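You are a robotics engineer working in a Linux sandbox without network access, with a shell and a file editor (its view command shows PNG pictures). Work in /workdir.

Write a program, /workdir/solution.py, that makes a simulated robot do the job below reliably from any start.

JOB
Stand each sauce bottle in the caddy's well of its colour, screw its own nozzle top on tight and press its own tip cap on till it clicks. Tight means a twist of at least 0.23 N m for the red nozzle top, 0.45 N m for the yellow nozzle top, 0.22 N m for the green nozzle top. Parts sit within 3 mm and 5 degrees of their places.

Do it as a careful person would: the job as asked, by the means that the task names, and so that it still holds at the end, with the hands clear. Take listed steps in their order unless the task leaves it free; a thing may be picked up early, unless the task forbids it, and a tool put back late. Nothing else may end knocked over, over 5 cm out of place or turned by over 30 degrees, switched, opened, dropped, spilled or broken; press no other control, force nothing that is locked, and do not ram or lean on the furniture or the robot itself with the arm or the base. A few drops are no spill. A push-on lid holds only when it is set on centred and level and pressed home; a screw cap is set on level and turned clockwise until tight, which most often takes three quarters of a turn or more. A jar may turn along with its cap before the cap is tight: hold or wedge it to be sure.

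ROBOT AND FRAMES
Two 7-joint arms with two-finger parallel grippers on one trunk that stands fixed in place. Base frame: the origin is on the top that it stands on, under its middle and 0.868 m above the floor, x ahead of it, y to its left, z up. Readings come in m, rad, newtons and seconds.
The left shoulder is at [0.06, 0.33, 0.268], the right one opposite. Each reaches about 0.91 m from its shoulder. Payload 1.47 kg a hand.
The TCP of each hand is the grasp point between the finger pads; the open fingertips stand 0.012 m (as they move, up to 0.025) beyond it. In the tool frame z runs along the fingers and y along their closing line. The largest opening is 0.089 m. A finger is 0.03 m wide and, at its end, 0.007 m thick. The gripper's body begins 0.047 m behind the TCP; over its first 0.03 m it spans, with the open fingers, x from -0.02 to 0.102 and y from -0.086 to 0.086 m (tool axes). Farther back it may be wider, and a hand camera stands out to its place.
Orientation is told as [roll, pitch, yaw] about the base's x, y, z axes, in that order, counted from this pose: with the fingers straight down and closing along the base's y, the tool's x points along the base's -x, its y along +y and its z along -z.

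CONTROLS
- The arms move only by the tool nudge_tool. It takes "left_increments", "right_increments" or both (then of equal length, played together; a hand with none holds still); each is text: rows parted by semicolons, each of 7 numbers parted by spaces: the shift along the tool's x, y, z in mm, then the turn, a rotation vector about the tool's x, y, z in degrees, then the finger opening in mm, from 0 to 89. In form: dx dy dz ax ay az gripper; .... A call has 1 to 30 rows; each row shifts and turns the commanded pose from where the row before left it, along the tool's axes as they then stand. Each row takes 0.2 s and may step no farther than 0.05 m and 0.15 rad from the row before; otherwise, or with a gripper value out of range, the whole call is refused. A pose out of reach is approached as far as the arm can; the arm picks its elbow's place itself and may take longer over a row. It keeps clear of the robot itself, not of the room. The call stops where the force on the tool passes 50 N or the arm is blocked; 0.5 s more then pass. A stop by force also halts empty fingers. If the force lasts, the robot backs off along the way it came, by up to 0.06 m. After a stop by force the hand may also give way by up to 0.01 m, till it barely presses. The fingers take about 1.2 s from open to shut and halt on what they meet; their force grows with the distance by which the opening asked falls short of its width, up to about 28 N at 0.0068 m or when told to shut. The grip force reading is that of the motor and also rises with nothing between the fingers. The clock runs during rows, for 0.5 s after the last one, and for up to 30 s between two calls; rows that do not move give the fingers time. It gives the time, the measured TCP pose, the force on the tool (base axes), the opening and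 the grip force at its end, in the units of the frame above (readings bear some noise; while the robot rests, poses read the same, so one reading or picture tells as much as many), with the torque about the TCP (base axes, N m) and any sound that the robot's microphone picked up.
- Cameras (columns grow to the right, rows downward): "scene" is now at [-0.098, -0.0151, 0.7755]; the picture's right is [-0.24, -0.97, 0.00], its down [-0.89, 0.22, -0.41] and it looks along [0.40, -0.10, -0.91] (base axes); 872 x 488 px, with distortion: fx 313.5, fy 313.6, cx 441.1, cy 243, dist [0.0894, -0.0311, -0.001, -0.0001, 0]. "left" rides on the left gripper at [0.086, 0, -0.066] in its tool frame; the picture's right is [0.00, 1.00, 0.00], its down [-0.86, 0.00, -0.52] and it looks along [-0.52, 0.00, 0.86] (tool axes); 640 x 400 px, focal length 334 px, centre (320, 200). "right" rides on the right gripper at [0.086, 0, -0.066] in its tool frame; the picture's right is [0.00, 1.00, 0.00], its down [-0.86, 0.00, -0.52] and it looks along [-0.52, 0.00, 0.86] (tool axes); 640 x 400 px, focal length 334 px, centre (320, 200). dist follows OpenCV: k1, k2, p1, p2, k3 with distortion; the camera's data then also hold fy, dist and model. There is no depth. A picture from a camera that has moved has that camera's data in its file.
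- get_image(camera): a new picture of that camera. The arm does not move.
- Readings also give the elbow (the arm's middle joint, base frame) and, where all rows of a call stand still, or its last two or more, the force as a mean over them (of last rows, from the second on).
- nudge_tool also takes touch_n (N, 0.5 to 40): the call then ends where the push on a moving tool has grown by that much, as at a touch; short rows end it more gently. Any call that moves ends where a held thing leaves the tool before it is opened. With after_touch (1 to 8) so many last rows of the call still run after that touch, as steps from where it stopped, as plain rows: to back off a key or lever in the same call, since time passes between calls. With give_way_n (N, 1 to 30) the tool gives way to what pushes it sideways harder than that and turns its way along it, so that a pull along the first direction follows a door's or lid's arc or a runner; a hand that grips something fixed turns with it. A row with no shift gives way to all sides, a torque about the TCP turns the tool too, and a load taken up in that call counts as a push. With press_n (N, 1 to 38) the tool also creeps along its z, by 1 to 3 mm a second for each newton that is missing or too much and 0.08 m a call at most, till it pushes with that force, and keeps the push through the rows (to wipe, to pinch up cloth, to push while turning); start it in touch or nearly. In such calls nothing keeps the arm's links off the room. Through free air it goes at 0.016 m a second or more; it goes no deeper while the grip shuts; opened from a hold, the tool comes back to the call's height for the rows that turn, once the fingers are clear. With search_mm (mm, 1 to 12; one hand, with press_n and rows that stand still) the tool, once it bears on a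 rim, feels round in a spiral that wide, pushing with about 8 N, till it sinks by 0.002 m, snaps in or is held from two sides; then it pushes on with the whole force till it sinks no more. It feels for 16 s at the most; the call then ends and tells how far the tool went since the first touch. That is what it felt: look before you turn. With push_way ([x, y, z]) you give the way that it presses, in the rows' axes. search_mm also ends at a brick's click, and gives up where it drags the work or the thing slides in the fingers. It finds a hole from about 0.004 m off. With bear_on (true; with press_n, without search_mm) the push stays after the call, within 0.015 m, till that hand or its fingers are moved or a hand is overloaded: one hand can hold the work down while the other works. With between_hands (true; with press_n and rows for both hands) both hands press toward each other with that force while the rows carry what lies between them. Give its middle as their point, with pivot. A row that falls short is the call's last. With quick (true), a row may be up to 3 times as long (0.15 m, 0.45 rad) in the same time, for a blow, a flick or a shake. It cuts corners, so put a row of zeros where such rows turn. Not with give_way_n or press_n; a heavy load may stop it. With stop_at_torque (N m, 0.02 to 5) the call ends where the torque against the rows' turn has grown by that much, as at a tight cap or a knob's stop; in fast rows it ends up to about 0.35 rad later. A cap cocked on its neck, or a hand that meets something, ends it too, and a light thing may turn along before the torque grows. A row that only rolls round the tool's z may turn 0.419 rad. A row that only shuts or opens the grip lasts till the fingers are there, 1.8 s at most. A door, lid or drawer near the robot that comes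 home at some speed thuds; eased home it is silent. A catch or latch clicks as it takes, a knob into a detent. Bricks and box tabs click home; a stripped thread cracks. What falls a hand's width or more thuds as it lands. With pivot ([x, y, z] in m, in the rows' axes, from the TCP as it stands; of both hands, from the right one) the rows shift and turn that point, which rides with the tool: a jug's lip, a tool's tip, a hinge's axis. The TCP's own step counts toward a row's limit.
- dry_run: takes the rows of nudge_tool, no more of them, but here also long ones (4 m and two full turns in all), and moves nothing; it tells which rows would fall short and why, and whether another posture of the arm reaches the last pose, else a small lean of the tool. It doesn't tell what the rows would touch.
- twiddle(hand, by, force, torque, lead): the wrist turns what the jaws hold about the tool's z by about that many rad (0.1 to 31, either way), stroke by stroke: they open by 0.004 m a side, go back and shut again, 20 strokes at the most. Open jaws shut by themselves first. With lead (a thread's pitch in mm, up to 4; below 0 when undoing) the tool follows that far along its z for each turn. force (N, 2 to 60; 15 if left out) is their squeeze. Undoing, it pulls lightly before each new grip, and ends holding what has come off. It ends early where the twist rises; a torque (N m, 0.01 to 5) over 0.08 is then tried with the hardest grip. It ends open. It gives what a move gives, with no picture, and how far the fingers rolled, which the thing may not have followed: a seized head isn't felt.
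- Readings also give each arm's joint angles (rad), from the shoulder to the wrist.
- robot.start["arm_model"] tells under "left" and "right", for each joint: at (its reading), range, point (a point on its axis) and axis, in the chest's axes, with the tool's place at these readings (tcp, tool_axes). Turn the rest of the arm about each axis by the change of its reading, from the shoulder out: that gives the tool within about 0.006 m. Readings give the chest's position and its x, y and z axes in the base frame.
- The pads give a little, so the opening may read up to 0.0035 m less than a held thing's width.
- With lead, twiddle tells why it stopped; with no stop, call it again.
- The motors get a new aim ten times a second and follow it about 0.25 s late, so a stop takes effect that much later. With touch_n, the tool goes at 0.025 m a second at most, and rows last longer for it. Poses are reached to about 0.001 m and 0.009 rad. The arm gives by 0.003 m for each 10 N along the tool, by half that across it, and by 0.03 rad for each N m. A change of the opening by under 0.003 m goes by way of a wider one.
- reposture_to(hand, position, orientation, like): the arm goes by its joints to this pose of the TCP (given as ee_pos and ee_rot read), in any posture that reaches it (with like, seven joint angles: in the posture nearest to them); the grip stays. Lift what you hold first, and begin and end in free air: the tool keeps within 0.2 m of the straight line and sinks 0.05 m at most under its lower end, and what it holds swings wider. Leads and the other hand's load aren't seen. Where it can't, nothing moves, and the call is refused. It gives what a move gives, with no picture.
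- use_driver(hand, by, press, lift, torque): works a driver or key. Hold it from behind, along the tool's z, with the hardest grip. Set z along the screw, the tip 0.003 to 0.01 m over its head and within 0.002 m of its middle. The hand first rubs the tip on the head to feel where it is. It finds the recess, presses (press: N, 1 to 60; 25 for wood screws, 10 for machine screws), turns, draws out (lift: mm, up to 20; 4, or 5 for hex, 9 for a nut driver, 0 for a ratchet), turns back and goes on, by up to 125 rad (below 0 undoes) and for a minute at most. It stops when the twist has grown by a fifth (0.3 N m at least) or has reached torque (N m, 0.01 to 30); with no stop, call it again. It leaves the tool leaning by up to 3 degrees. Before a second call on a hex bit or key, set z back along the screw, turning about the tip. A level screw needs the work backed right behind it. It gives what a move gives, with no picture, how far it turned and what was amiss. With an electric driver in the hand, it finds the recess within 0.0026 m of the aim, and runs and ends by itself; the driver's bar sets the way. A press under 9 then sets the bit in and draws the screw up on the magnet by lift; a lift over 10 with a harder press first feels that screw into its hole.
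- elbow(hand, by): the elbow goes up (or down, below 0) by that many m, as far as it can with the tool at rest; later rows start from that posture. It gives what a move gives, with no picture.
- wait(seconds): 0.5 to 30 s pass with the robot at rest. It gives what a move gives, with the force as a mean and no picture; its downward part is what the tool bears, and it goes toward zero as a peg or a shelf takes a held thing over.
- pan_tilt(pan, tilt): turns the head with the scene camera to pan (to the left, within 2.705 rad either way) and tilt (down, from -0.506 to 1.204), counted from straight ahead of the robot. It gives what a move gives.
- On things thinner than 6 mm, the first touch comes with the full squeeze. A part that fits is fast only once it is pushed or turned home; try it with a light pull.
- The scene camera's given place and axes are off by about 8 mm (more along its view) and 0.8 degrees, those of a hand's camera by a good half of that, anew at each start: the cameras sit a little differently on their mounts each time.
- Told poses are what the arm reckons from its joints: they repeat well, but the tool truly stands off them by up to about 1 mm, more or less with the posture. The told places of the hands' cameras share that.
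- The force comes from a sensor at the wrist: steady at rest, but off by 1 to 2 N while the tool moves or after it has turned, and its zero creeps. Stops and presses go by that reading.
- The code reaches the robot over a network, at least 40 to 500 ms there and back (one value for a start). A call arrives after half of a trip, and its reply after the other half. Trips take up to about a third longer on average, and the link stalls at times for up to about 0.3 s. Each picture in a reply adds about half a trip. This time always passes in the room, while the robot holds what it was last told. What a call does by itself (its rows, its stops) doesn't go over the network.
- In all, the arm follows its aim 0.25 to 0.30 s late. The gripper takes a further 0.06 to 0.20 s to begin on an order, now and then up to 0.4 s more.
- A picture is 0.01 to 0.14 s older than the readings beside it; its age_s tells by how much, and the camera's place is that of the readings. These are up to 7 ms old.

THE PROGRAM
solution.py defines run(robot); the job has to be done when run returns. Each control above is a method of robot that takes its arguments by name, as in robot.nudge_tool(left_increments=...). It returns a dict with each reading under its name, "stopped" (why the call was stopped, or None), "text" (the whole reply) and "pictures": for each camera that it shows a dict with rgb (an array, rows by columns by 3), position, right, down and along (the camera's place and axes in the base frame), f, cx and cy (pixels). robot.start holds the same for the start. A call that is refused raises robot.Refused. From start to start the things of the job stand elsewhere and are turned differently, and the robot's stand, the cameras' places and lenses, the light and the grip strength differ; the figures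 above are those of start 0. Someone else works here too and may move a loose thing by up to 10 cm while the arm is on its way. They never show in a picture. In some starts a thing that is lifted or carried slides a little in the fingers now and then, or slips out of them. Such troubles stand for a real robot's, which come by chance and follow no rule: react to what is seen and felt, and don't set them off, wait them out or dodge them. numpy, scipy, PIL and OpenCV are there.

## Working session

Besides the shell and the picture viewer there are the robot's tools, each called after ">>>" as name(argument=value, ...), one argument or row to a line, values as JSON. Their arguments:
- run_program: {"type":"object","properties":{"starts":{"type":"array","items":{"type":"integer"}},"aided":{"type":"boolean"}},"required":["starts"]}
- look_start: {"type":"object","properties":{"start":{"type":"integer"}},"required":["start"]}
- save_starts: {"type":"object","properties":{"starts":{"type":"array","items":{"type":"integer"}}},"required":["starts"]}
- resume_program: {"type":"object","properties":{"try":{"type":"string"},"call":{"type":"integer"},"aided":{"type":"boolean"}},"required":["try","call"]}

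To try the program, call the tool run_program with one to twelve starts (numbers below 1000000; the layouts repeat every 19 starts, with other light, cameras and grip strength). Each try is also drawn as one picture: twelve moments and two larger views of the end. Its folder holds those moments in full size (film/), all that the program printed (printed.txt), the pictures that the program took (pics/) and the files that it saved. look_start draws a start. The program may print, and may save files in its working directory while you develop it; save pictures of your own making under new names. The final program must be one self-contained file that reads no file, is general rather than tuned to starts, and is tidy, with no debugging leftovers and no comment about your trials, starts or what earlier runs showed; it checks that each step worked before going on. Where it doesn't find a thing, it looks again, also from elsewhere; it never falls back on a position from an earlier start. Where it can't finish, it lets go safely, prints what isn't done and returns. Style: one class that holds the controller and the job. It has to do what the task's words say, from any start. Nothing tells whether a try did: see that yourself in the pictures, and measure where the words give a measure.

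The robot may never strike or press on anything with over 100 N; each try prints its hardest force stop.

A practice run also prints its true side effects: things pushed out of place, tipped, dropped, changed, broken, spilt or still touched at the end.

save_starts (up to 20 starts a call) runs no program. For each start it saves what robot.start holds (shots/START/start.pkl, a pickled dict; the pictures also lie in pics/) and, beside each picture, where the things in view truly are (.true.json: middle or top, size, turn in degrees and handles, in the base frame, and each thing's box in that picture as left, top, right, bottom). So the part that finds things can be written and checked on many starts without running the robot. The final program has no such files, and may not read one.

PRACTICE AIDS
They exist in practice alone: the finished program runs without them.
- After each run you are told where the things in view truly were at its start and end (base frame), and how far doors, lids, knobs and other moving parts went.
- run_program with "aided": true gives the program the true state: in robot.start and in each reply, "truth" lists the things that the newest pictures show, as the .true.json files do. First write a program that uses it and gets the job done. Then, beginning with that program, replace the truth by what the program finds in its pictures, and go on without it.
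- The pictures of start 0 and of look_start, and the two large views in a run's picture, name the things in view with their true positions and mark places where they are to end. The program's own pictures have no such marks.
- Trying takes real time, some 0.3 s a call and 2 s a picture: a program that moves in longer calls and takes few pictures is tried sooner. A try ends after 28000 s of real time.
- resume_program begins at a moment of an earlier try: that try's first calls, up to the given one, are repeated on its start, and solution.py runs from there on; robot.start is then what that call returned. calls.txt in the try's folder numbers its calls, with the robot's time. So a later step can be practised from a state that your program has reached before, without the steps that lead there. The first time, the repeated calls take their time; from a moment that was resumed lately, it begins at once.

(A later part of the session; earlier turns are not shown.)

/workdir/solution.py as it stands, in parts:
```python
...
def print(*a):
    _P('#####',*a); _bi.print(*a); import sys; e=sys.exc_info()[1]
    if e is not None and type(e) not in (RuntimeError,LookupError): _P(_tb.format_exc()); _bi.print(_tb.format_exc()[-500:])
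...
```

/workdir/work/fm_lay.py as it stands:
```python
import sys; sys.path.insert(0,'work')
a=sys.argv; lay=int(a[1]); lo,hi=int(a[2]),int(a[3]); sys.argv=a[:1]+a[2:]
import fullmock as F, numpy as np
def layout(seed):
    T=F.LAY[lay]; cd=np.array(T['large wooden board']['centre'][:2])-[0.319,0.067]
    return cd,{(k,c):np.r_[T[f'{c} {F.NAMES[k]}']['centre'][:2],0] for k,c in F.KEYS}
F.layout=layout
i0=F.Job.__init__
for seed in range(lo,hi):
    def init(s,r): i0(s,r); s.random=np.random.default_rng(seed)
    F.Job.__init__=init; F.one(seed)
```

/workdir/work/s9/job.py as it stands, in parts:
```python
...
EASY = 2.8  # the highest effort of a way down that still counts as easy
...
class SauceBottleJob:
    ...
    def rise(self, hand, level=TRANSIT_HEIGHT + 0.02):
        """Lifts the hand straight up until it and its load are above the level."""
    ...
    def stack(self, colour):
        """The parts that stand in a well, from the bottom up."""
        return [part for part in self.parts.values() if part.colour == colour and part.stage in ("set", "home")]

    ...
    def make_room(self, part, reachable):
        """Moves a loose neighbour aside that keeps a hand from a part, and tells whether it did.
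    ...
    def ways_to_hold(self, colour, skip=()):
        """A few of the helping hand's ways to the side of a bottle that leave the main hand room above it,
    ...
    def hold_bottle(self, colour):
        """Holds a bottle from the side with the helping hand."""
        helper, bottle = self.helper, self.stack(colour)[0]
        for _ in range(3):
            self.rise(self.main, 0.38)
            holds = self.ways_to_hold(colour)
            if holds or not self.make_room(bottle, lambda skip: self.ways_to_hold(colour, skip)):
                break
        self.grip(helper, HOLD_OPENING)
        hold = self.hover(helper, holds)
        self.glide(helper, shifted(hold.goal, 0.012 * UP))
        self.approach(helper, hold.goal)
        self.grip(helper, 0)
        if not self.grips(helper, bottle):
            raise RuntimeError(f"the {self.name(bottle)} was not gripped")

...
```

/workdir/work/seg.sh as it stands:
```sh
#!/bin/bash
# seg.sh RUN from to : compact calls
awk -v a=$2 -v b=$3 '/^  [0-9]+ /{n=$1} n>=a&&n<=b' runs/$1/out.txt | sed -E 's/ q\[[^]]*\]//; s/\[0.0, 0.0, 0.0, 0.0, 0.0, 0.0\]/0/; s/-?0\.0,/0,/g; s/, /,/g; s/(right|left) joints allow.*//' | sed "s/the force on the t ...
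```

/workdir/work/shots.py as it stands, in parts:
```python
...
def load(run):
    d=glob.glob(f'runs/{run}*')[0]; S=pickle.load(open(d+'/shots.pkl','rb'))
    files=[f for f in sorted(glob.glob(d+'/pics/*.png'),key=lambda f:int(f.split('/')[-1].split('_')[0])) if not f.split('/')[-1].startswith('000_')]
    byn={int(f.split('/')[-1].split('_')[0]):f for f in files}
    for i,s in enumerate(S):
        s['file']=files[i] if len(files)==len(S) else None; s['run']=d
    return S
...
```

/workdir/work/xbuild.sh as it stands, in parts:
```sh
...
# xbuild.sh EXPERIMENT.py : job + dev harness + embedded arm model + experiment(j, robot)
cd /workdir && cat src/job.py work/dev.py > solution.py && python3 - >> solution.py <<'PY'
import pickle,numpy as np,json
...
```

```bash
cd /workdir && work/seg.sh 032_start123 308 322 250; work/seg.sh 032_start123 172 197 250; python - <<'E'
p='src/job.py'; s=open(p).read()
def rep(a,b):
    global s
    assert s.count(a)==1,(s.count(a),a); s=s.replace(a,b)
rep('''        helper, bottle = self.helper, self.stack(colour)[0]
        for _ in range(3):
            self.rise(self.main, 0.38)
            holds = self.ways_to_hold(colour)
            if holds or not self.make_room(bottle, lambda skip: self.ways_to_hold(colour, skip)):
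                break
''','''        helper, bottle = self.helper, self.stack(colour)[0]

        def easy(ways):
            return any(way.effort < EASY for way in ways)

        for _ in range(3):
            self.rise(self.main, 0.38)
            holds = self.ways_to_hold(colour)
            if easy(holds) or not self.make_room(bottle, lambda skip: easy(self.ways_to_hold(colour, skip))):
                break
''')
rep('''        """Holds a bottle from the side with the helping hand."""''','''        """Holds a bottle from the side with the helping hand; a neighbour that hems it in is moved first."""''')
open(p,'w').write(s)
E
```

```text
  308 [500.8|797] r 2r [3.0,-1.1,-3.2,-0.2,-0.3,0.0] g0  -> [0.2865,-0.3014,0.1512] [-0.007,0.963,1.559] F[0.4,0,-0.2] T[0.03,0.02,-0.04] w0.05  INHAND [-6,-1,46] tilt 44
##### Trouble: the green sauce bottle did not go into its well.
== clear_hands  (call 308,cpu 127)
== set_down right (call 308,cpu 127)
  309 [502.7|800] r 6r [113.8,-0.6,-79.1,0,0,0.0] g0  -> [0.287,-0.3017,0.29] [-0.001,0.965,1.566] F[0.3,0.1,-0.5] T[-0.02,0.02,-0.03] w0.05  INHAND [-5,0,47] tilt 44
  310 [504.8|804] r repost dq=0.021 -> [0.1271,-0.5936,0.2903] [0,0.965,0.262] F[0,0.5,-0.5] T[-0.11,0.02,0.04] w0.05  INHAND [-6,-1,46] tilt 44
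  313 pic right
     gauge [-82.14  -0.    65.42] pitch 55.4 agree 0.09 score 0.00 green sauce bottle: err [26.6  7.8 -1. ] true [0.094,-0.603,0.259] tilt 44
     seen right 
  314 [508.3|810] r 7r [-131.8,0.4,91.6,0,0.1,0.0] g0  -> [0.1265,-0.5922,0.1287] [0,0.967,0.263] F[-0.2,0.1,-0.4] T[-0.07,-0.01,0.0] w0.05  INHAND [-5,-1,46] tilt 44
  315 [511.4|815] r 28r [-69.3,-0.9,47.4,0.1,0,-0.1] g0 touch_n=3 -> [0.1269,-0.5927,0.0981] [-0.002,0.969,0.262] F[0,0.3,1.0] T[-0.04,0.06,0.02] w0.05 STOP row 13 touch 
  316 [512.8|816] r 1r 0 g72  -> [0.1269,-0.5927,0.0981] [-0.002,0.969,0.262] F[0.3,0.1,-0.1] T[-0.03,0.03,0.0] w0.0724 
  317 [514.6|817] r 6r [109.0,-0.2,-74.8,0,0,0.0] g72  -> [0.1269,-0.5924,0.2308] [0,0.967,0.263] F[-0.2,0.1,-0.3] T[-0.03,0.01,0.02] w0.0724 
  318 [518.1|820] r repost dq=0.058 -> [0.2418,-0.6868,0.3482] [0,0,2.04] F[0,-0.1,0.0] T[0.1,-0.04,0.03] w0.0724 
== stand_bottle green sauce bottle (call 318,cpu 127)
== take green sauce bottle mount (call 318,cpu 127)
  319 [522.7|827] r repost dq=0.040 -> [0.1202,-0.5963,0.2034] [0,-0.197,1.836] F[0.1,-0.5,0.1] T[0.13,-0.02,0.03] w0.0724 
== pick right green sauce bottle (call 320,cpu 130)
  321 [523.8|829] r 2r [5.4,0,27.0,0,-0.2,0.2] g72  -> [0.1204,-0.5956,0.1766] [0,-0.206,1.829] F[-0.1,-0.5,0.5] T[0.14,-0.06,0.02] w0.0724 
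  172 pic right
     seen right yb 0.88 e3.2 [ 1  3 -1]; yc 0.96 e2.3 [ 0  2 -1]; gb 0.99 e2.3 tilt90/90 az92 [1 2 1]; gc 1.00 e2.5 tilt0/0 az0 [-4  3 -1]
== take green sauce bottle mount (call 172,cpu 95)
== relay green sauce bottle (call 172,cpu 95)
== take green sauce bottle stand (call 172,cpu 95)
  173 [291.0|455] r repost dq=0.012 -> [0.4029,-0.3358,0.3055] [-0.014,0.003,-3.007] F[-0.4,-0.1,0.1] T[0.09,-0.12,0.02] w0.0619 
  174 [292.9|457] r repost dq=0.041 -> [0.2404,-0.6862,0.348] [0,-0.002,2.041] F[-0.3,-0.5,0.4] T[0.13,-0.09,0.01] w0.0619 
== take green sauce bottle move (call 174,cpu 96)
== make_room green sauce bottle (call 174,cpu 97)
== take yellow tip cap move (call 174,cpu 99)
== take green sauce bottle free (call 174,cpu 113)
  175 [315.0|500] r repost dq=0.009 -> [0.4093,-0.3224,0.2756] [0.032,-0.099,-2.775] F[-0.3,-0.5,-0.1] T[0.15,-0.13,0.01] w0.0619 
  176 [317.9|504] r repost dq=0.036 -> [0.1857,-0.068,0.2044] [-0.002,-0.201,-1.281] F[-0.2,0,0.4] T[0.03,-0.1,0.01] w0.0619 
== pick right green sauce bottle (call 177,cpu 116)
  178 [319.2|505] r 1r 0 g72  -> [0.1859,-0.0682,0.2043] [-0.002,-0.201,-1.281] F[-0.1,0,0.3] T[0.03,-0.07,0.0] w0.072 
  180 pic right
     seen right yb 0.77 e3.7 [ 0  2 -1]; yc 0.90 e2.0 [ 2  1 -1]; gb 0.93 e2.5 tilt90/90 az92 [1 1 1]; gt 1.00 e2.2 [-3  0  0]; gc 1.00 e2.5 tilt0/0 az0 [-4  3 -1]
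  181 [322.8|510] r 6r [24.0,-0.4,119.0,-0.1,0.1,0.2] g72  -> [0.1848,-0.0683,0.0825] [0.002,-0.199,-1.285] F[-0.2,0,0.2] T[0.03,-0.09,0.0] w0.072 
  183 pic right
     seen right yc 0.77 e1.7 [ 2  2 -1]; gb 0.93 e2.5 tilt90/90 az92 [1 1 1]
  184 [327.5|516] r 10r [9.1,0.4,47.7,0.1,-0.1,-0.1] g72 touch_n=5 -> [0.1855,-0.0692,0.0341] [0.002,-0.201,-1.285] F[0.2,-0.2,-0.2] T[0.01,0.04,0.0] w0.072 
  185 [329.5|519] r 1r 0 g0  -> [0.1855,-0.0692,0.0345] [0.002,-0.199,-1.285] F[0.3,-0.1,0.2] T[0,0.04,0.0] w0.05 
  186 [331.7|522] r 8r [-36.6,0.4,-181.3,0,0,0.0] g0  -> [0.1855,-0.0687,0.2187] [0,-0.199,-1.283] F[0.3,0,-0.7] T[-0.01,0.04,0.0] w0.05  INHAND [-2,0,9] tilt 90
== set_down right (call 186,cpu 117)
  187 [335.4|528] r repost dq=0.005 -> [0.3384,-0.3626,0.2191] [0.004,-0.197,-2.737] F[0.1,0.2,-0.5] T[0.01,0.01,0.02] w0.05  INHAND [-2,0,10] tilt 90
  188 [337.5|530] r repost dq=0.027 -> [0.1198,-0.593,0.2196] [0.003,-0.197,2.094] F[0.3,-0.3,-0.3] T[0.09,0.04,0.01] w0.05  INHAND [1,-1,10] tilt 93
  191 pic right
     seen right rt 1.00 e2.1 [0 3 0]; yt 0.81 e3.0 tilt0/0 az0 [0 1 0]; yc 0.77 e1.7 [ 8  4 -1]; gc 1.00 e2.0 tilt0/0 az0 [ 0 -2 -1]
  192 [345.8|544] r 30r [17.4,0.1,88.0,0,-0.1,0.0] g0 touch_n=3 -> [0.1198,-0.5935,0.1306] [0.002,-0.197,2.093] F[-0.1,-0.5,-0.4] T[0.07,0,-0.01] w0.05  INHAND [2,0,9] tilt 93
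  193 [352.4|554] r 30r [17.5,0.2,88.0,0,-0.1,0.0] g0 touch_n=3 -> [0.1201,-0.5937,0.0418] [0.003,-0.197,2.093] F[0.2,0.5,-0.4] T[-0.07,0.02,0.02] w0.05  INHAND [1,0,9] tilt 93
  194 [353.8|556] r 22r [12.9,0.2,64.5,0,-0.1,0.0] g0 touch_n=3 -> [0.1203,-0.5946,0.0365] [0.003,-0.195,2.093] F[-0.2,0,0.8] T[0,-0.04,0.0] w0.05 STOP row 4 touch 
  195 [355.2|558] r 1r 0 g72  -> [0.1207,-0.5936,0.0365] [0.003,-0.195,2.093] F[-0.2,-0.3,-0.3] T[0.04,-0.02,-0.01] w0.072 
  196 [357.4|559] r 8r [-37.3,0.6,-188.8,0,0,0.0] g72  -> [0.1203,-0.5948,0.2287] [0.002,-0.199,2.096] F[-0.4,0.1,0.0] T[-0.02,-0.06,-0.01] w0.072 
== take green sauce bottle mount (call 196,cpu 119)
== look_at  (call 196,cpu 119)
  197 [359.7|561] r repost dq=0.019 -> [0.0504,-0.5553,0.2498] [0.002,0,0.593] F[-0.2,0.2,-0.5] T[-0.08,0.02,-0.02] w0.072 
```

```bash
cd /workdir && (timeout 560 python work/fm_lay.py 2 0 6 > work/l1.log &) ; timeout 560 python work/fm_lay.py 18 0 6; sleep 15; cat work/l1.log
```

```text
0 [ 0.286 -0.33 ] sim 690 cpu 76 down 2 room 1 All done.
1 [ 0.286 -0.33 ] sim 678 cpu 61 down 2 room 1 All done.
2 [ 0.286 -0.33 ] sim 690 cpu 65 down 2 room 1 All done.
3 [ 0.286 -0.33 ] sim 695 cpu 68 down 2 room 1 All done.
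4 [ 0.286 -0.33 ] sim 686 cpu 73 down 2 room 1 All done.
5 [ 0.286 -0.33 ] sim 693 cpu 68 down 2 room 1 All done.
0 [ 0.285 -0.33 ] sim 738 cpu 80 down 4 room 1 All done.
1 [ 0.285 -0.33 ] sim 740 cpu 87 down 4 room 1 All done.
2 [ 0.285 -0.33 ] sim 745 cpu 75 down 4 room 1 All done.
3 [ 0.285 -0.33 ] sim 745 cpu 73 down 4 room 1 All done.
4 [ 0.285 -0.33 ] sim 726 cpu 73 down 4 room 1 All done.
```

```bash
cd /workdir; cat work/l1.log; pgrep -af "fm_lay|fullmock"; diff src/job.py work/job_v9.py; cmp src/job.py solution.py; ls runs | tail -5
```

```text
0 [ 0.285 -0.33 ] sim 738 cpu 80 down 4 room 1 All done.
1 [ 0.285 -0.33 ] sim 740 cpu 87 down 4 room 1 All done.
2 [ 0.285 -0.33 ] sim 745 cpu 75 down 4 room 1 All done.
3 [ 0.285 -0.33 ] sim 745 cpu 73 down 4 room 1 All done.
4 [ 0.285 -0.33 ] sim 726 cpu 73 down 4 room 1 All done.
5 [ 0.285 -0.33 ] sim 745 cpu 69 down 4 room 1 All done.
1530c1530
<         """Holds a bottle from the side with the helping hand; a neighbour that hems it in is moved first."""
---
>         """Holds a bottle from the side with the helping hand."""
1532,1535d1531
< 
<         def easy(ways):
<             return any(way.effort < EASY for way in ways)
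< 
1539c1535
<             if easy(holds) or not self.make_room(bottle, lambda skip: easy(self.ways_to_hold(colour, skip))):
---
>             if holds or not self.make_room(bottle, lambda skip: self.ways_to_hold(colour, skip)):
src/job.py solution.py differ: byte 82900, line 1530
031_start123
032_start112
032_start114
032_start116
032_start123
```

```bash
cd /workdir && cp src/job.py work/job_v10.py; sed -n 75,125p runs/031_start114/calls.txt | tr '\n' ';'; echo; python - <<'E'
import json,glob,os,numpy as np
for run,lo,hi in (('031_start114',85,175),):
    F=sorted(glob.glob(f'runs/{run}/pics/*.json'),key=lambda f:int(os.path.basename(f).split('_')[0]))
    for f in F:
        n=int(os.path.basename(f).split('_')[0])
        if lo<=n<=hi:
            d=json.load(open(f)); print(os.path.basename(f),np.round(d['position'],3),np.round(d['along'],2))
E
```

```text
75 120.7 s nudge_tool;76 123.2 s nudge_tool;77 131.5 s reposture_to;78 133.4 s reposture_to;79 135.5 s reposture_to;80 135.8 s dry_run;81 138.0 s nudge_tool;82 139.4 s wait;83 139.7 s get_image;84 142.3 s nudge_tool;85 143.7 s wait;86 144.0 s get_image;87 145.8 s nudge_tool;88 147.9 s nudge_tool;89 149.1 s nudge_tool;90 150.7 s nudge_tool;91 153.2 s nudge_tool;92 156.6 s reposture_to;93 159.0 s reposture_to;94 160.7 s wait;95 164.0 s reposture_to;96 164.3 s dry_run;97 165.6 s wait;98 165.9 s get_image;99 169.5 s reposture_to;100 169.8 s dry_run;101 171.1 s wait;102 171.4 s get_image;103 174.3 s reposture_to;104 174.6 s dry_run;105 175.8 s wait;106 176.1 s get_image;107 177.9 s wait;108 178.2 s get_image;109 181.2 s reposture_to;110 181.4 s dry_run;111 182.7 s wait;112 183.0 s get_image;113 186.1 s reposture_to;114 188.4 s reposture_to;115 188.8 s dry_run;116 190.0 s wait;117 190.3 s get_image;118 193.1 s reposture_to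;119 195.9 s reposture_to;120 198.6 s reposture_to;121 198.9 s dry_run;122 200.2 s wait;123 200.5 s get_image;124 204.1 s reposture_to;125 206.7 s reposture_to;
089_right.json [ 0.06  -0.717  0.223] [ 0.    0.91 -0.42]
103_right.json [0.326 0.279 0.217] [-0.91  0.   -0.42]
106_right.json [0.325 0.279 0.065] [-0.91  0.   -0.42]
121_right.json [ 0.094 -0.709  0.316] [ 0.27  0.44 -0.86]
125_right.json [ 0.306 -0.637  0.316] [-0.48  0.19 -0.85]
130_right.json [ 0.15  -0.729  0.316] [ 0.07  0.51 -0.85]
132_scene.json [-0.1   -0.023  0.776] [ 0.39 -0.15 -0.91]
136_right.json [ 0.473 -0.356  0.365] [-0.49  0.15 -0.86]
142_left.json [0.473 0.355 0.364] [-0.49 -0.15 -0.86]
149_right.json [ 0.401 -0.017  0.364] [-0.45 -0.25 -0.86]
157_left.json [ 0.385 -0.004  0.364] [-0.36  0.37 -0.86]
164_right.json [ 0.385 -0.666  0.365] [-0.36  0.37 -0.86]
169_left.json [0.384 0.666 0.364] [-0.36 -0.37 -0.86]
```

```bash
cd /workdir; ls; wc -l src/job.py solution.py; cmp src/job.py work/job_v10.py && echo same; grep -n "def " src/job.py
```

```text
__pycache__
pics
runs
shots
solution.py
src
start0
work
  1670 src/job.py
  1745 solution.py
  3415 total
same
75:def pose(position, rotation):
82:def shifted(poses, by):
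86:def moved(poses, points):
90:def spin(vector):
94:def facing(yaw, lean=0.0):
99:def bearing(vector):
103:def wrapped(angle):
107:def length(vectors):
111:def balls_of(capsules):
117:def fingertip(opening):
122:def heading(tool):
127:def pitch(axis):
132:def adjust(residuals, spreads, scales):
148:    def __init__(self, robot):
173:    def tool(self, hand):
177:    def joints(self, hand):
180:    def width(self, hand):
183:    def model_arm(self, hand):
203:    def frames(arm, q):
212:    def tool_at(self, hand, q):
216:    def solve(self, hand, goals, q, rounds, ease=0):
238:    def hand_balls(self, opening, load=None):
253:    def body(self, hand, q, gripper):
262:    def clearance(self, hand, q, gripper, floor=0.0, skip=(), other=None):
291:    def distance_to_things(self, points, skip=()):
304:    def middle(self, part):
307:    def caddy_distance(self, points):
316:    def on_map(grid, points):
320:    def ground(self, point):
326:    def hovering(self, goals, gripper, level):
331:    def descents(self, hand, goals, opening, level=TRANSIT_HEIGHT + 0.02, skip=(), other=None, swing=0.0):
378:    def route(self, hand, goal):
386:        def allowed(q):
393:        def open_between(a, b):
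396:        def way_through(nodes):
415:        def scattered(spread):
427:    def command(self, control, **arguments):
438:    def heed_slip(self, hand):
451:    def row(step, opening):
455:    def nudge(self, hand, steps, **options):
468:    def grip(self, hand, opening):
472:    def glide(self, hand, goal, step=0.03, touch=None):
486:    def shift(self, hand, by, **options):
489:    def settle(self, hand, goal):
493:        def error():
504:    def approach(self, hand, goal, step=0.005):
510:    def rise(self, hand, level=TRANSIT_HEIGHT + 0.02):
521:    def reposture(self, hand, goal, splits=3):
537:    def travel(self, hand, goal):
550:    def in_reach(self, hand, way):
557:    def hover(self, hand, ways):
574:    def park(self, hand):
585:    def snap(self, camera):
589:    def digest(self, camera, picture):
619:    def grain(image):
628:    def edges(mask, strength):
643:    def eye(self, view):
646:    def project(self, view, points):
654:    def rays(self, view, pixels, eye=None):
659:    def on_level(self, view, pixels, height, eye=None):
664:    def overhead(self, view, mask, height):
671:    def uncertainty(self, view, point):
681:    def model_shape(kind):
693:    def surface_distance(shape, radii, heights):
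697:    def circles(self, part):
704:    def silhouette(self, view, parts):
712:    def in_view(self, view, part):
715:    def should_show(self, view, part):
720:    def agreement(self, view, parts):
730:    def misses(self, part, origin, rays):
745:    def fit(self, parts, views, motions):
750:        def displaced(x):
754:        def offsets(some, view, pixels):
772:    def guesses(self, view, part, blob):
795:    def overlap(self, view, part, blob):
799:    def mistaken(self, view, guess):
806:    def refine(self, view, guess):
815:    def hollow(self, view, cap):
822:    def sight(self, view, part):
855:    def lose(part, place):
858:    def notice(self, view):
872:    def creases(self, part, eye):
896:    def contrast(self, view, points, ways):
904:    def gauge(self, hand, view):
915:        def motions(slides):
919:        def costs(slides, count):
938:    def rings(self, view):
950:    def ring_offsets(self, view, pixels, centre, eye=None):
956:    def ring_pixels(self, view, colour, centre):
960:    def calibrate(self, views):
970:        def offsets(x):
981:    def track_caddy(self, views):
983:        def carried(points, x):
986:        def carry(x):
1002:        def offsets(x):
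1010:    def stack(self, colour):
1014:    def place_for(self, part, height):
1019:    def measure(self, colour, views):
1035:    def view_from(self, hand, goals):
1041:    def look_at(self, point):
1053:    def search(self, done):
1071:    def find(self, part):
1085:    def survey(self):
1111:    def name(part):
1114:    def room_for(self, part):
1118:    def grasps(self, part, rough=False):
1141:    def standable(kind, lean):
1146:    def mountable(kind, lean):
1150:    def ways_to(self, hand, part, purpose, skip=()):
1155:        def lean(goal):
1158:        def skew(goal):
1169:    def handy(self, part, purpose):
1173:    def placings(self, hand, foot, yaws=YAWS):
1179:    def restings(self, hand, spot, righted, yaws=YAWS):
1191:    def carried(self, hand, tool):
1196:    def seize(self, hand, part, goal, firmly=True):
1215:    def grips(self, hand, part):
1219:    def pick(self, hand, part, way, firmly):
1242:    def take(self, part, hands, purpose, limit=np.inf):
1262:    def grope(self, part):
1275:    def release(self, hand, stage):
1289:    def open_spots(self, hand):
1311:    def ways_to_rest(self, hand):
1325:    def set_down(self, hand):
1329:        def taken(spot):
1351:    def unload(self):
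1356:    def move_aside(self, part, purpose):
1363:    def make_room(self, part, reachable):
1377:    def relay(self, part):
1381:            def reachable(skip):
1388:    def awkward(self, order):
1403:    def fetch(self, part):
1421:    def two_views(self, hand, place):
1438:    def line_up(self, part, height, swing=0.0):
1458:    def feel(self, hand):
1461:        def wrench():
1474:    def insert(self, goal, depth):
1490:    def stand_bottle(self, bottle):
1497:    def set_top(self, top):
1507:    def ways_to_turn(self, colour, swing, helper_posture=None):
1513:    def ways_to_hold(self, colour, skip=()):
1529:    def hold_bottle(self, colour):
1533:        def easy(ways):
1549:    def twist(self, hand):
1552:    def tighten(self, top):
1575:            def turned():
1591:    def screw_top(self, top):
1604:    def press_cap(self, cap):
1621:    def clear_hands(self):
1629:    def persist(self, step, *arguments, tries=6):
1644:    def mount(self, part):
1648:    def assemble(self, colour):
1654:    def run(self):
1669:def run(robot):
```

```bash
cd /workdir; sed -n 1,420p src/job.py
```

```text
"""Stands each sauce bottle in its well, screws its nozzle top on and presses its tip cap on."""
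from types import SimpleNamespace as Record

import cv2
import numpy as np
from scipy.ndimage import distance_transform_edt, map_coordinates
from scipy.optimize import differential_evolution
from scipy.sparse.csgraph import dijkstra
from scipy.spatial.distance import cdist
from scipy.spatial.transform import Rotation

# The job. Lengths are in metres, except in the tables marked mm.
TIGHT = {"red": 0.23, "yellow": 0.45, "green": 0.22}
NAMES = {"bottle": "sauce bottle", "top": "nozzle top", "cap": "tip cap"}
OUTLINES = {  # (radius, height) in mm from the foot up; all parts are turned shapes
    "bottle": [(24.5, 0), (26, 2), (26, 115), (17.8, 127), (17.8, 145)],
    "top": [(21.2, 0), (21, 16.7), (20.6, 17.9), (8.8, 17.9), (6.4, 34), (3.7, 34), (3.7, 45), (2.4, 50)],
    "cap": [(8, 0), (8, 20.2)]}
RIMS = {"bottle": (1,), "top": (0, 1, 4), "cap": (0, 1)}  # the corners of each outline that show as edges
PINCH = {"bottle": 0.100, "top": 0.009, "cap": 0.010}  # where the pads go, above the foot
FALLEN_PINCH = {"bottle": 0.100, "top": 0.018, "cap": 0.012}
FALLEN_TILTS = {"bottle": [np.pi / 2], "top": [np.pi / 2, 2.09], "cap": [np.pi / 2]}  # how each can lie
# The leans of the hand between which a part can be stood up, and the tilt from which it rights itself.
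STANDING = {"bottle": (-0.9, 1.4, 0.0), "top": (-0.6, 1.1, 0.5), "cap": (-0.6, 1.1, 0.25)}
SEAT = {"bottle": 0.007, "top": 0.137, "cap": 0.171}  # height of each foot once it is home
PERCH = {"bottle": 0.007, "top": 0.145, "cap": 0.175}  # and when it sits there loosely
THREAD_PITCH = 0.003
TURN_STEP = 0.075  # rad a row: slow enough that the arm's lag does not overtighten a top
CADDY_HEIGHT = 0.052
CADDY_RIM = np.array([0.047, 0.040])  # how far it reaches past its wells, along and across
RING_RADIUS, RING_HALF_WIDTH = 0.0316, 0.003
BOARD_HEIGHT = 0.012
CUTLERY_HEIGHT = 0.045  # it lies well inside the board's edge, so only the fingers may come lower there
PATIENCE = 5000  # seconds after which a step that fails is not tried again
TRANSIT_HEIGHT = 0.165  # on its way the hand stays above anything that stands on the table

# Colours: hue range in degrees, least saturation, and the weights that measure their strength.
COLOURS = {"red": (-18, 18, 0.35, (1, -0.5, -0.5)),
           "yellow": (38.5, 62, 0.55, (0.5, 0.5, -1)),
           "green": (90, 165, 0.22, (-0.5, 1, -0.5))}
EDGE_LOSS = 0.5  # pixels by which blur shrinks a coloured outline
FAINT_EDGE = 0.02  # an edge of this slope counts half as much as a strong one
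SHAPE_CELL, SHAPE_MARGIN = 0.0005, 0.03
MAP_CORNER, MAP_CELL, MAP_SIZE = np.array([-0.2, -1.0]), 0.002, (500, 1000)

# The robot, as capsules (ends and radius in mm): its camera pole in the base frame, and the links
# of the right arm from its shoulder with all joints at zero. The left arm is their mirror image.
POLE = [((0, 0, 0), (0, 0, 30), 50), ((0, 0, 100), (-157, 0, 720), 20), ((-90, 0, 85), (50, 0, 85), 30)]
LINKS = [
    [((0, 0, -268), (0, 0, -255), 60), ((0, 0, -225), (0, 0, -215), 66), ((0, 0, -190), (0, 0, -120), 56)],
    [((0, 0, -110), (0, 0, 0), 48), ((0, -5, 0), (0, 30, 0), 52)],
    [((0, 75, 0), (0, 75, 110), 48), ((0, 70, 115), (0, 0, 125), 48), ((0, 0, 120), (0, 0, 190), 48)],
    [((0, 0, 190), (52, 15, 293), 47), ((52, 15, 293), (52, -60, 293), 48)],
    [((52, -65, 293), (-25, -55, 380), 38), ((-25, -50, 385), (-25, 0, 390), 42)],
    [((-25, 0, 390), (-25, 0, 500), 40), ((-25, 0, 500), (-25, -55, 560), 33),
     ((-25, -60, 560), (-25, -60, 635), 37)],
    [((-25, 0, 635), (-101, 0, 630), 43), ((-101, 0, 620), (-101, 0, 710), 40)]]
PALM = [((0, -27, -72), (0, 27, -72), 25), ((0, -14, -108), (0, 14, -108), 37),
        ((0, -24, -150), (0, 24, -150), 42), ((-38, 0, -82), (-38, 0, -102), 17),
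        ((93, -5, -76), (93, 5, -76), 21), ((72, 0, -93), (50, 0, -110), 14)]
FINGER_BALL = 0.0135  # the balls that stand for the fingers are smaller than this, all others larger
SELF_MARGIN = 0.014  # the controller keeps this much more room round the open gripper, and half of it at the camera
FULL_OPENING = 0.089
HOLD_OPENING, TURN_OPENING = 0.074, 0.056  # round a bottle in its well, and round the top on it
YAWS = np.linspace(-np.pi, np.pi, 24, endpoint=False)
FAN = np.linspace(-1, 1, 5)
STATIONS = [(0, 0.33), (-0.8, 0.38), (0.8, 0.38), (-1.3, 0.45), (1.5, 0.42)]  # outward angle and reach of lookouts
LEANS = (0, -0.6, -0.45, -0.3, -0.2, 0.2, 0.35, 0.5, 0.65, 0.8, 1.0)
EASY = 2.8  # the highest effort of a way down that still counts as easy
HANDS = ("left", "right")
UP = np.array([0.0, 0.0, 1.0])
DOWNWARD = np.diag([-1.0, 1.0, -1.0])


def pose(position, rotation):
    """Homogeneous transform(s) from position(s) and rotation matrix or matrices."""
    out = np.zeros(np.broadcast_shapes(np.shape(position)[:-1], np.shape(rotation)[:-2]) + (4, 4))
    out[..., :3, :3], out[..., :3, 3], out[..., 3, 3] = rotation, position, 1
    return out


def shifted(poses, by):
    return pose(poses[..., :3, 3] + by, poses[..., :3, :3])


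def moved(poses, points):
    return points @ np.swapaxes(poses[..., :3, :3], -1, -2) + poses[..., None, :3, 3]


def spin(vector):
    return Rotation.from_rotvec(vector).as_matrix()


def facing(yaw, lean=0.0):
    """Tool orientation(s) with a level closing line; a positive lean raises the hand's camera."""
    return Rotation.from_euler("ZY", np.stack(np.broadcast_arrays(yaw, lean), -1)).as_matrix() @ DOWNWARD


def bearing(vector):
    return np.arctan2(vector[..., 1], vector[..., 0])


def wrapped(angle):
    return (angle + np.pi) % (2 * np.pi) - np.pi


def length(vectors):
    return np.linalg.norm(vectors, axis=-1)


def balls_of(capsules):
    """Fills capsules (mm) with balls: rows of x, y, z and radius (m)."""
    return np.vstack([np.linspace((*a, r), (*b, r), 2 + int(length(np.subtract(a, b)) / r / 0.9))
                      for a, b, r in capsules]) / 1000


def fingertip(opening):
    """How far the fingertips stand beyond the TCP."""
    return np.interp(opening, [0.017, 0.043, 0.052, 0.07, FULL_OPENING], [0.025, 0.0236, 0.0223, 0.0183, 0.012])


def heading(tool):
    """The yaw of a tool whose closing line is level."""
    return bearing(tool[:2, 1]) - np.pi / 2


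def pitch(axis):
    """The lean at which the hand holds an axis, given in the tool frame, upright."""
    return np.arctan2(axis[0], -axis[2])


def adjust(residuals, spreads, scales):
    """Robust least squares for small corrections. Spreads say how large each may be expected to be;
    one round is run for each of the scales, beyond which a residual counts as an outlier."""
    spreads = np.asarray(spreads, float)
    x = np.zeros(len(spreads))
    for scale in scales:
        values = residuals(x)
        slopes = np.stack([residuals(x + step) - values for step in np.diag(spreads * 0.02)], 1) / 0.02
        weighted = slopes.T / (1 + (values / scale) ** 2) ** 2 / 4
        x -= spreads * np.linalg.solve(weighted @ slopes + np.eye(len(x)), weighted @ values + x / spreads)
    return x


class SauceBottleJob:
    """Controller and job. A step that goes wrong raises RuntimeError and is then tried anew."""

    def __init__(self, robot):
        self.robot = robot
        self.now = robot.start
        self.failures = (RuntimeError, robot.Refused)
        self.random = np.random.default_rng(0)
        self.arms = {hand: self.model_arm(hand) for hand in HANDS}
        self.shapes = {kind: self.model_shape(kind) for kind in OUTLINES}
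        self.keep_out = self.hand_balls(FULL_OPENING)
        self.keep_out[:, 3] += SELF_MARGIN * np.where(self.keep_out[:, 0] < 0.045, 1, 0.5)
        self.opening = dict.fromkeys(HANDS, FULL_OPENING)
        self.load = dict.fromkeys(HANDS)
        self.trail = {hand: [self.joints(hand)] for hand in HANDS}  # the postures that each arm has travelled to
        self.mounts = {}  # measured corrections of the cameras' told places
        # A part's stage goes from "loose" over "held" and "set" to "home".
        self.parts = {(kind, colour): Record(kind=kind, colour=colour, stage="loose", foot=None, axis=UP,
                                             error=1.0, score=0.0, sure=False, lost_at=None, view=None)
                      for colour in COLOURS for kind in OUTLINES}
        self.clicked = False
        self.wells = {}
        self.board = np.zeros(MAP_SIZE, bool)
        self.board_distance = np.ones(MAP_SIZE)
        self.main, self.helper = "right", "left"

    # ---------------------------------------------------------------- readings and kinematics

    def tool(self, hand):
        return pose(self.now[hand + "_ee_pos"],
                    Rotation.from_euler("xyz", self.now[hand + "_ee_rot"]).as_matrix() @ DOWNWARD)

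    def joints(self, hand):
        return np.array(self.now[hand + "_joint angles"], float)

    def width(self, hand):
        return self.now[hand + "_width"]

    def model_arm(self, hand):
        model = self.now["arm_model"][hand]
        chest = pose(self.now["chest position"], np.transpose(self.now["chest axes"]))
        points = moved(chest, np.array(model["point"]))
        axes = np.array(model["axis"]) @ chest[:3, :3].T
        axes /= length(axes)[:, None]
        twists = np.zeros((7, 4, 4))
        twists[:, :3, :3] = np.cross(np.eye(3), axes[:, None])
        twists[:, :3, 3] = np.cross(points, axes)
        limits = np.array(model["range"], float)
        limits[3, 1], limits[5] = 3.1, np.clip(limits[5], -1.5, 2.2)  # farther, the arm folds onto itself
        arm = Record(at=np.array(model["at"]), points=points, axes=axes, twists=twists, limits=limits,
                     shoulder=points[0], side=np.sign(points[0, 1]),
                     tool=chest @ pose(model["tcp"], np.transpose(model["tool_axes"])))
        arm.balls = [balls_of(link) * (1, -arm.side, 1, 1) for link in LINKS]
        for balls, frame in zip(arm.balls, self.frames(arm, np.zeros((1, 7)))[0]):
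            balls[:, :3] = moved(np.linalg.inv(frame), balls[:, :3] + arm.shoulder)
        return arm

    @staticmethod
    def frames(arm, q):
        """For each posture, how the base and the seven links have moved from the model's posture."""
        angles = (q - arm.at)[..., None, None]
        turns = np.eye(4) + np.sin(angles) * arm.twists + (1 - np.cos(angles)) * (arm.twists @ arm.twists)
        frames = [np.tile(np.eye(4), (len(q), 1, 1))]
        for joint in range(7):
            frames.append(frames[-1] @ turns[:, joint])
        return np.stack(frames, 1)

    def tool_at(self, hand, q):
        arm = self.arms[hand]
        return self.frames(arm, np.atleast_2d(q))[:, 7] @ arm.tool

    def solve(self, hand, goals, q, rounds, ease=0):
        """Inverse kinematics from the postures q on; the first `ease` rounds also shun joint limits."""
        arm = self.arms[hand]
        low, high = arm.limits.T
        for count in range(rounds):
            frames = self.frames(arm, q)
            tools = frames[:, 7] @ arm.tool
            axes = (frames[:, :7, :3, :3] @ arm.axes[..., None])[..., 0]
            points = moved(frames[:, :7], arm.points[:, None])[:, :, 0]
            turn = Rotation.from_matrix(goals[:, :3, :3] @ tools[:, :3, :3].transpose(0, 2, 1)).as_rotvec()
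            error = np.hstack([goals[:, :3, 3] - tools[:, :3, 3], 0.3 * turn])
            slopes = np.dstack([np.cross(axes, tools[:, None, :3, 3] - points), 0.3 * axes])
            push = (np.clip(q, low + 0.4, high - 0.4) - q) * (count < ease) * (0, 1, 0, 2, 0, 1, 0)
            rest = error - (push[:, None] @ slopes)[:, 0]
            gram = slopes.transpose(0, 2, 1) @ slopes + 1e-4 * np.eye(6)
            step = push + (slopes @ np.linalg.solve(gram, rest[..., None]))[..., 0]
            q = q + step / np.maximum(1, np.abs(step).max(1) / 0.4)[:, None]
            q[:, 1::2] = np.clip(q[:, 1::2], low[1::2], high[1::2])
        return q, length(error) < 0.001

    # ---------------------------------------------------------------- clearance

    def hand_balls(self, opening, load=None):
        """The gripper, and what it carries, in the tool frame."""
        half, tip = 500 * opening, 1000 * fingertip(opening)
        capsules = list(PALM)
        for side in (-1, 1):
            for out, back, reach, radius in ((4, 6, 10, 5.5), (5, 17, 10, 6), (6, 29, 9, 7), (9, 44, 7, 9),
                                             (18, 60, 4, 12), (30, 75, 4, 13)):
                capsules.append(((-reach, side * (half + out), tip - back),
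                                 (reach, side * (half + out), tip - back), radius))
        if load:
            shape = self.shapes[load.part.kind]
            ends = [1000 * (load.foot + h * load.axis) for h in (shape.radius, shape.height - shape.radius)]
            capsules.append((*ends, 1000 * shape.radius))
        return balls_of(capsules)

    def body(self, hand, q, gripper):
        """Centres (for each posture), radii and link numbers of the balls that stand for an arm."""
        arm = self.arms[hand]
        frames = self.frames(arm, q)
        frames[:, 7] = frames[:, 7] @ arm.tool
        groups = arm.balls + [gripper]
        centres = np.hstack([moved(frames[:, link], balls[:, :3]) for link, balls in enumerate(groups)])
        return centres, np.vstack(groups)[:, 3], np.repeat(np.arange(8), [len(balls) for balls in groups])

    def clearance(self, hand, q, gripper, floor=0.0, skip=(), other=None):
        """The least gap between the arm and anything else for each posture; negative if there is none.
        `other` is a posture to assume for the other arm."""
        if len(q) > 200:
            return np.hstack([self.clearance(hand, some, gripper, floor, skip, other)
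                              for some in np.array_split(q, 1 + len(q) // 200)])
        centres, radii, links = self.body(hand, q, np.vstack([gripper, self.keep_out]))
        root, far = links <= 2, links >= 5
        squares = (centres[:, far] ** 2).sum(2)[..., None] + (centres[:, root] ** 2).sum(2)[:, None]
        apart = np.sqrt(np.maximum(squares - 2 * centres[:, far] @ centres[:, root].transpose(0, 2, 1), 0))
        own = (apart - radii[root] - radii[far, None]).min((1, 2)) - 0.005

        moving = np.flatnonzero(links >= 2)[:-len(self.keep_out)]
        centres, links = centres[:, moving], links[moving]
        radii = radii[moving] + np.where(links == 7, 0, 0.008)
        mate = HANDS[hand == "left"]
        mate_q = self.joints(mate) if other is None else other
        mate_centres, mate_radii, _ = self.body(mate, mate_q[None], self.hand_balls(self.width(mate)))
        fixed = np.vstack([np.c_[mate_centres[0], mate_radii], balls_of(POLE)])
        gaps = (cdist(centres.reshape(-1, 3), fixed[:, :3]) - fixed[:, 3]).min(1).reshape(len(q), -1) - 0.004
        board_heights = np.where(radii < FINGER_BALL, BOARD_HEIGHT, CUTLERY_HEIGHT)
        over_board = np.hypot(self.on_map(self.board_distance, centres), np.maximum(centres[..., 2] - board_heights, 0))
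        gaps = np.min([gaps, over_board, self.distance_to_things(centres, skip)], 0)
        gaps = np.minimum((gaps - radii).min(1), own)

        lowest = np.where(links == 7, floor, max(floor - 0.02, 0.02)) + radii
        astray = (centres[..., 2] < lowest) | (np.abs(centres[..., 0] - 0.13) > 0.52)
        return np.where(astray.any(1), -1, gaps)

    def distance_to_things(self, points, skip=()):
        """How far points are from the caddy and the parts."""
        gaps = np.hypot(self.caddy_distance(points), np.maximum(points[..., 2] - CADDY_HEIGHT, 0))
        for part in self.parts.values():
            if part.foot is not None and not any(part is skipped for skipped in skip):
                shape = self.shapes[part.kind]
                offsets = points - self.middle(part)
                along = offsets @ part.axis
                across = length(offsets - along[..., None] * part.axis)
                beyond = np.maximum([across - shape.radius, np.abs(along) - shape.height / 2], 0)
                gaps = np.minimum(gaps, np.hypot(*beyond) - min(part.error, 0.01))
        return gaps

    def middle(self, part):
        return part.foot + part.axis * self.shapes[part.kind].height / 2

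    def caddy_distance(self, points):
        if len(self.wells) < len(COLOURS):
            return np.ones(points.shape[:-1])
        wells = np.array(list(self.wells.values()))
        sides = np.linalg.svd(wells - wells.mean(0))[2]
        reach = np.abs((wells - wells.mean(0)) @ sides.T).max(0) + CADDY_RIM
        return length(np.maximum(np.abs((points[..., :2] - wells.mean(0)) @ sides.T) - reach, 0))

    @staticmethod
    def on_map(grid, points):
        cells = np.clip((points[..., :2] - MAP_CORNER) / MAP_CELL + 0.5, 0, np.subtract(MAP_SIZE, 1)).astype(int)
        return grid[cells[..., 0], cells[..., 1]]

    def ground(self, point):
        """The height of what a thing rests on at this place: the table or the board."""
        return BOARD_HEIGHT * (self.on_map(self.board_distance, point) == 0)

    # ---------------------------------------------------------------- planning

    def hovering(self, goals, gripper, level):
        """The goals raised until the hand and its load are above the given level."""
        lowest = (moved(goals, gripper[:, :3])[..., 2] - gripper[:, 3]).min(-1)
        return shifted(goals, np.maximum(level - lowest, 0)[..., None] * UP)

    def descents(self, hand, goals, opening, level=TRANSIT_HEIGHT + 0.02, skip=(), other=None, swing=0.0):
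        """Ways to go straight down to any of the goals from above the level, the best first.
        With `swing`, the hand must be free to turn that far clockwise at the goal."""
        if not len(goals):
            return []
        arm, here = self.arms[hand], self.joints(hand)
        low, high = arm.limits.T
        seeds = 6
        goals = np.repeat(goals, seeds, 0)
        q = np.tile([0, -0.2, 0, 2.1, 0, 1.2, 0], (len(goals), 1)).astype(float)
        q[:, 0] = bearing(goals[:, :3, 3] - arm.shoulder) * arm.axes[0, 2]
        noise = self.random.normal(size=q.shape) * (0.8, 0.4, 0.8, 0.3, 1.3, 0.6, 1.5)
        noise[0::seeds] = 0
        q += noise
        q[1::seeds] = here
        q, reached = self.solve(hand, goals, q, 40, ease=30)
        q[:, 0::2] = wrapped(q[:, 0::2])
        goals, path = goals[reached], q[reached][:, None]
        if not len(goals):
            return []

        gripper, loaded = self.hand_balls(opening), self.hand_balls(opening, self.load[hand])
        hovers = self.hovering(goals, loaded, level)
        valid = np.ones(len(goals), bool)
        for share in (0.15, 0.3, 0.5, 0.75, 1):
            q, reached = self.solve(hand, goals + share * (hovers - goals), path[:, -1], 6)
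            valid &= reached
            path = np.hstack([path, q[:, None]])
        clockwise = np.eye(7)[6] * np.sign(arm.axes[6] @ arm.tool[:3, 2])
        path = np.hstack([path[:, :1] + clockwise * turn for turn in np.arange(swing, 0, -0.2)] + [path])
        slack = np.minimum(path - low, high - path).min(1)
        valid &= slack.min(1) > 0.04
        goals, hovers, path, slack = goals[valid], hovers[valid], path[valid], slack[valid]
        if not len(goals):
            return []

        gaps = self.clearance(hand, path.reshape(-1, 7), gripper, 0, skip, other).reshape(len(path), -1).min(1)
        gaps = np.minimum(gaps, self.clearance(hand, path[:, -1], loaded, TRANSIT_HEIGHT, (), other))
        # Effort grows with tight gaps, joints near their limits, a twisted arm and fast-turning joints.
        efforts = (0.03 / np.clip(gaps + 0.004, 0.004, 0.04)
                   + 4 * (np.maximum(0.35 - slack, 0) * (1, 1, 1, 2, 1, 1, 1)).sum(1)
                   + 0.15 * (path[:, -1, [2, 4]] ** 2).sum(1)
                   + 0.4 * np.abs(path[:, -1] - path[:, -6])[:, 0::2].sum(1))
        costs = efforts + (0.3 if self.load[hand] else 0.12) * length((path[:, -1] - here) * (1, 1, 1, 1, 1, 1, 0.6))
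        return [Record(goal=goals[i], hover=hovers[i], q=path[i, -1], low_q=path[i, -6], opening=opening, swing=swing,
                       effort=efforts[i], cost=costs[i]) for i in np.argsort(costs) if gaps[i] > 0.001]

    def route(self, hand, goal):
        """Postures that lead to the goal posture along straight lines in joint space, or None."""
        start, load = self.joints(hand), self.load[hand]
        gripper = self.hand_balls(self.width(hand), load)
        ends = np.array([start, goal])
        at_ends = self.clearance(hand, ends, gripper).min()
        needed = min(0.02, at_ends - 0.3 * abs(at_ends) - 0.002)

        def allowed(q):
            free = self.clearance(hand, q, gripper, TRANSIT_HEIGHT) > needed
            if load and load.part.kind == "bottle":
                heights = self.tool_at(hand, np.vstack([ends, q]))[:, 2, :3] @ load.axis
                free &= np.arccos(heights[2:].clip(-1, 1)) < np.arccos(heights[:2].min().clip(-1, 1)) + 0.6
            return free

        def open_between(a, b):
            return allowed(np.linspace(a, b, 3 + int(np.abs(b - a) @ (25, 25, 20, 20, 12, 12, 6)))).all()

        def way_through(nodes):
            nodes = np.vstack([ends, nodes[allowed(nodes)][:150]])
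            weights, passed = cdist(nodes, nodes) + 0.3, set()
            for _ in range(160):
                following = dijkstra(weights, indices=1, return_predecessors=True)[1]
                if following[0] < 0:
                    break
                path = [0]
                while path[-1] != 1:
                    path.append(following[path[-1]])
                for a, b in zip(path, path[1:]):
                    if (a, b) not in passed and not open_between(nodes[a], nodes[b]):
                        weights[a, b] = weights[b, a] = np.inf
                        break
                    passed.add((a, b))
                else:
                    return list(nodes[path[1:]])
            return None

        def scattered(spread):
            nodes = self.random.permutation(np.linspace(start, goal, 500))
            nodes += self.random.normal(size=nodes.shape) * self.random.uniform(0.05, spread, (len(nodes), 1))
            return np.clip(nodes, *(self.arms[hand].limits + (0.1, -0.1)).T)

        if open_between(start, goal):
```

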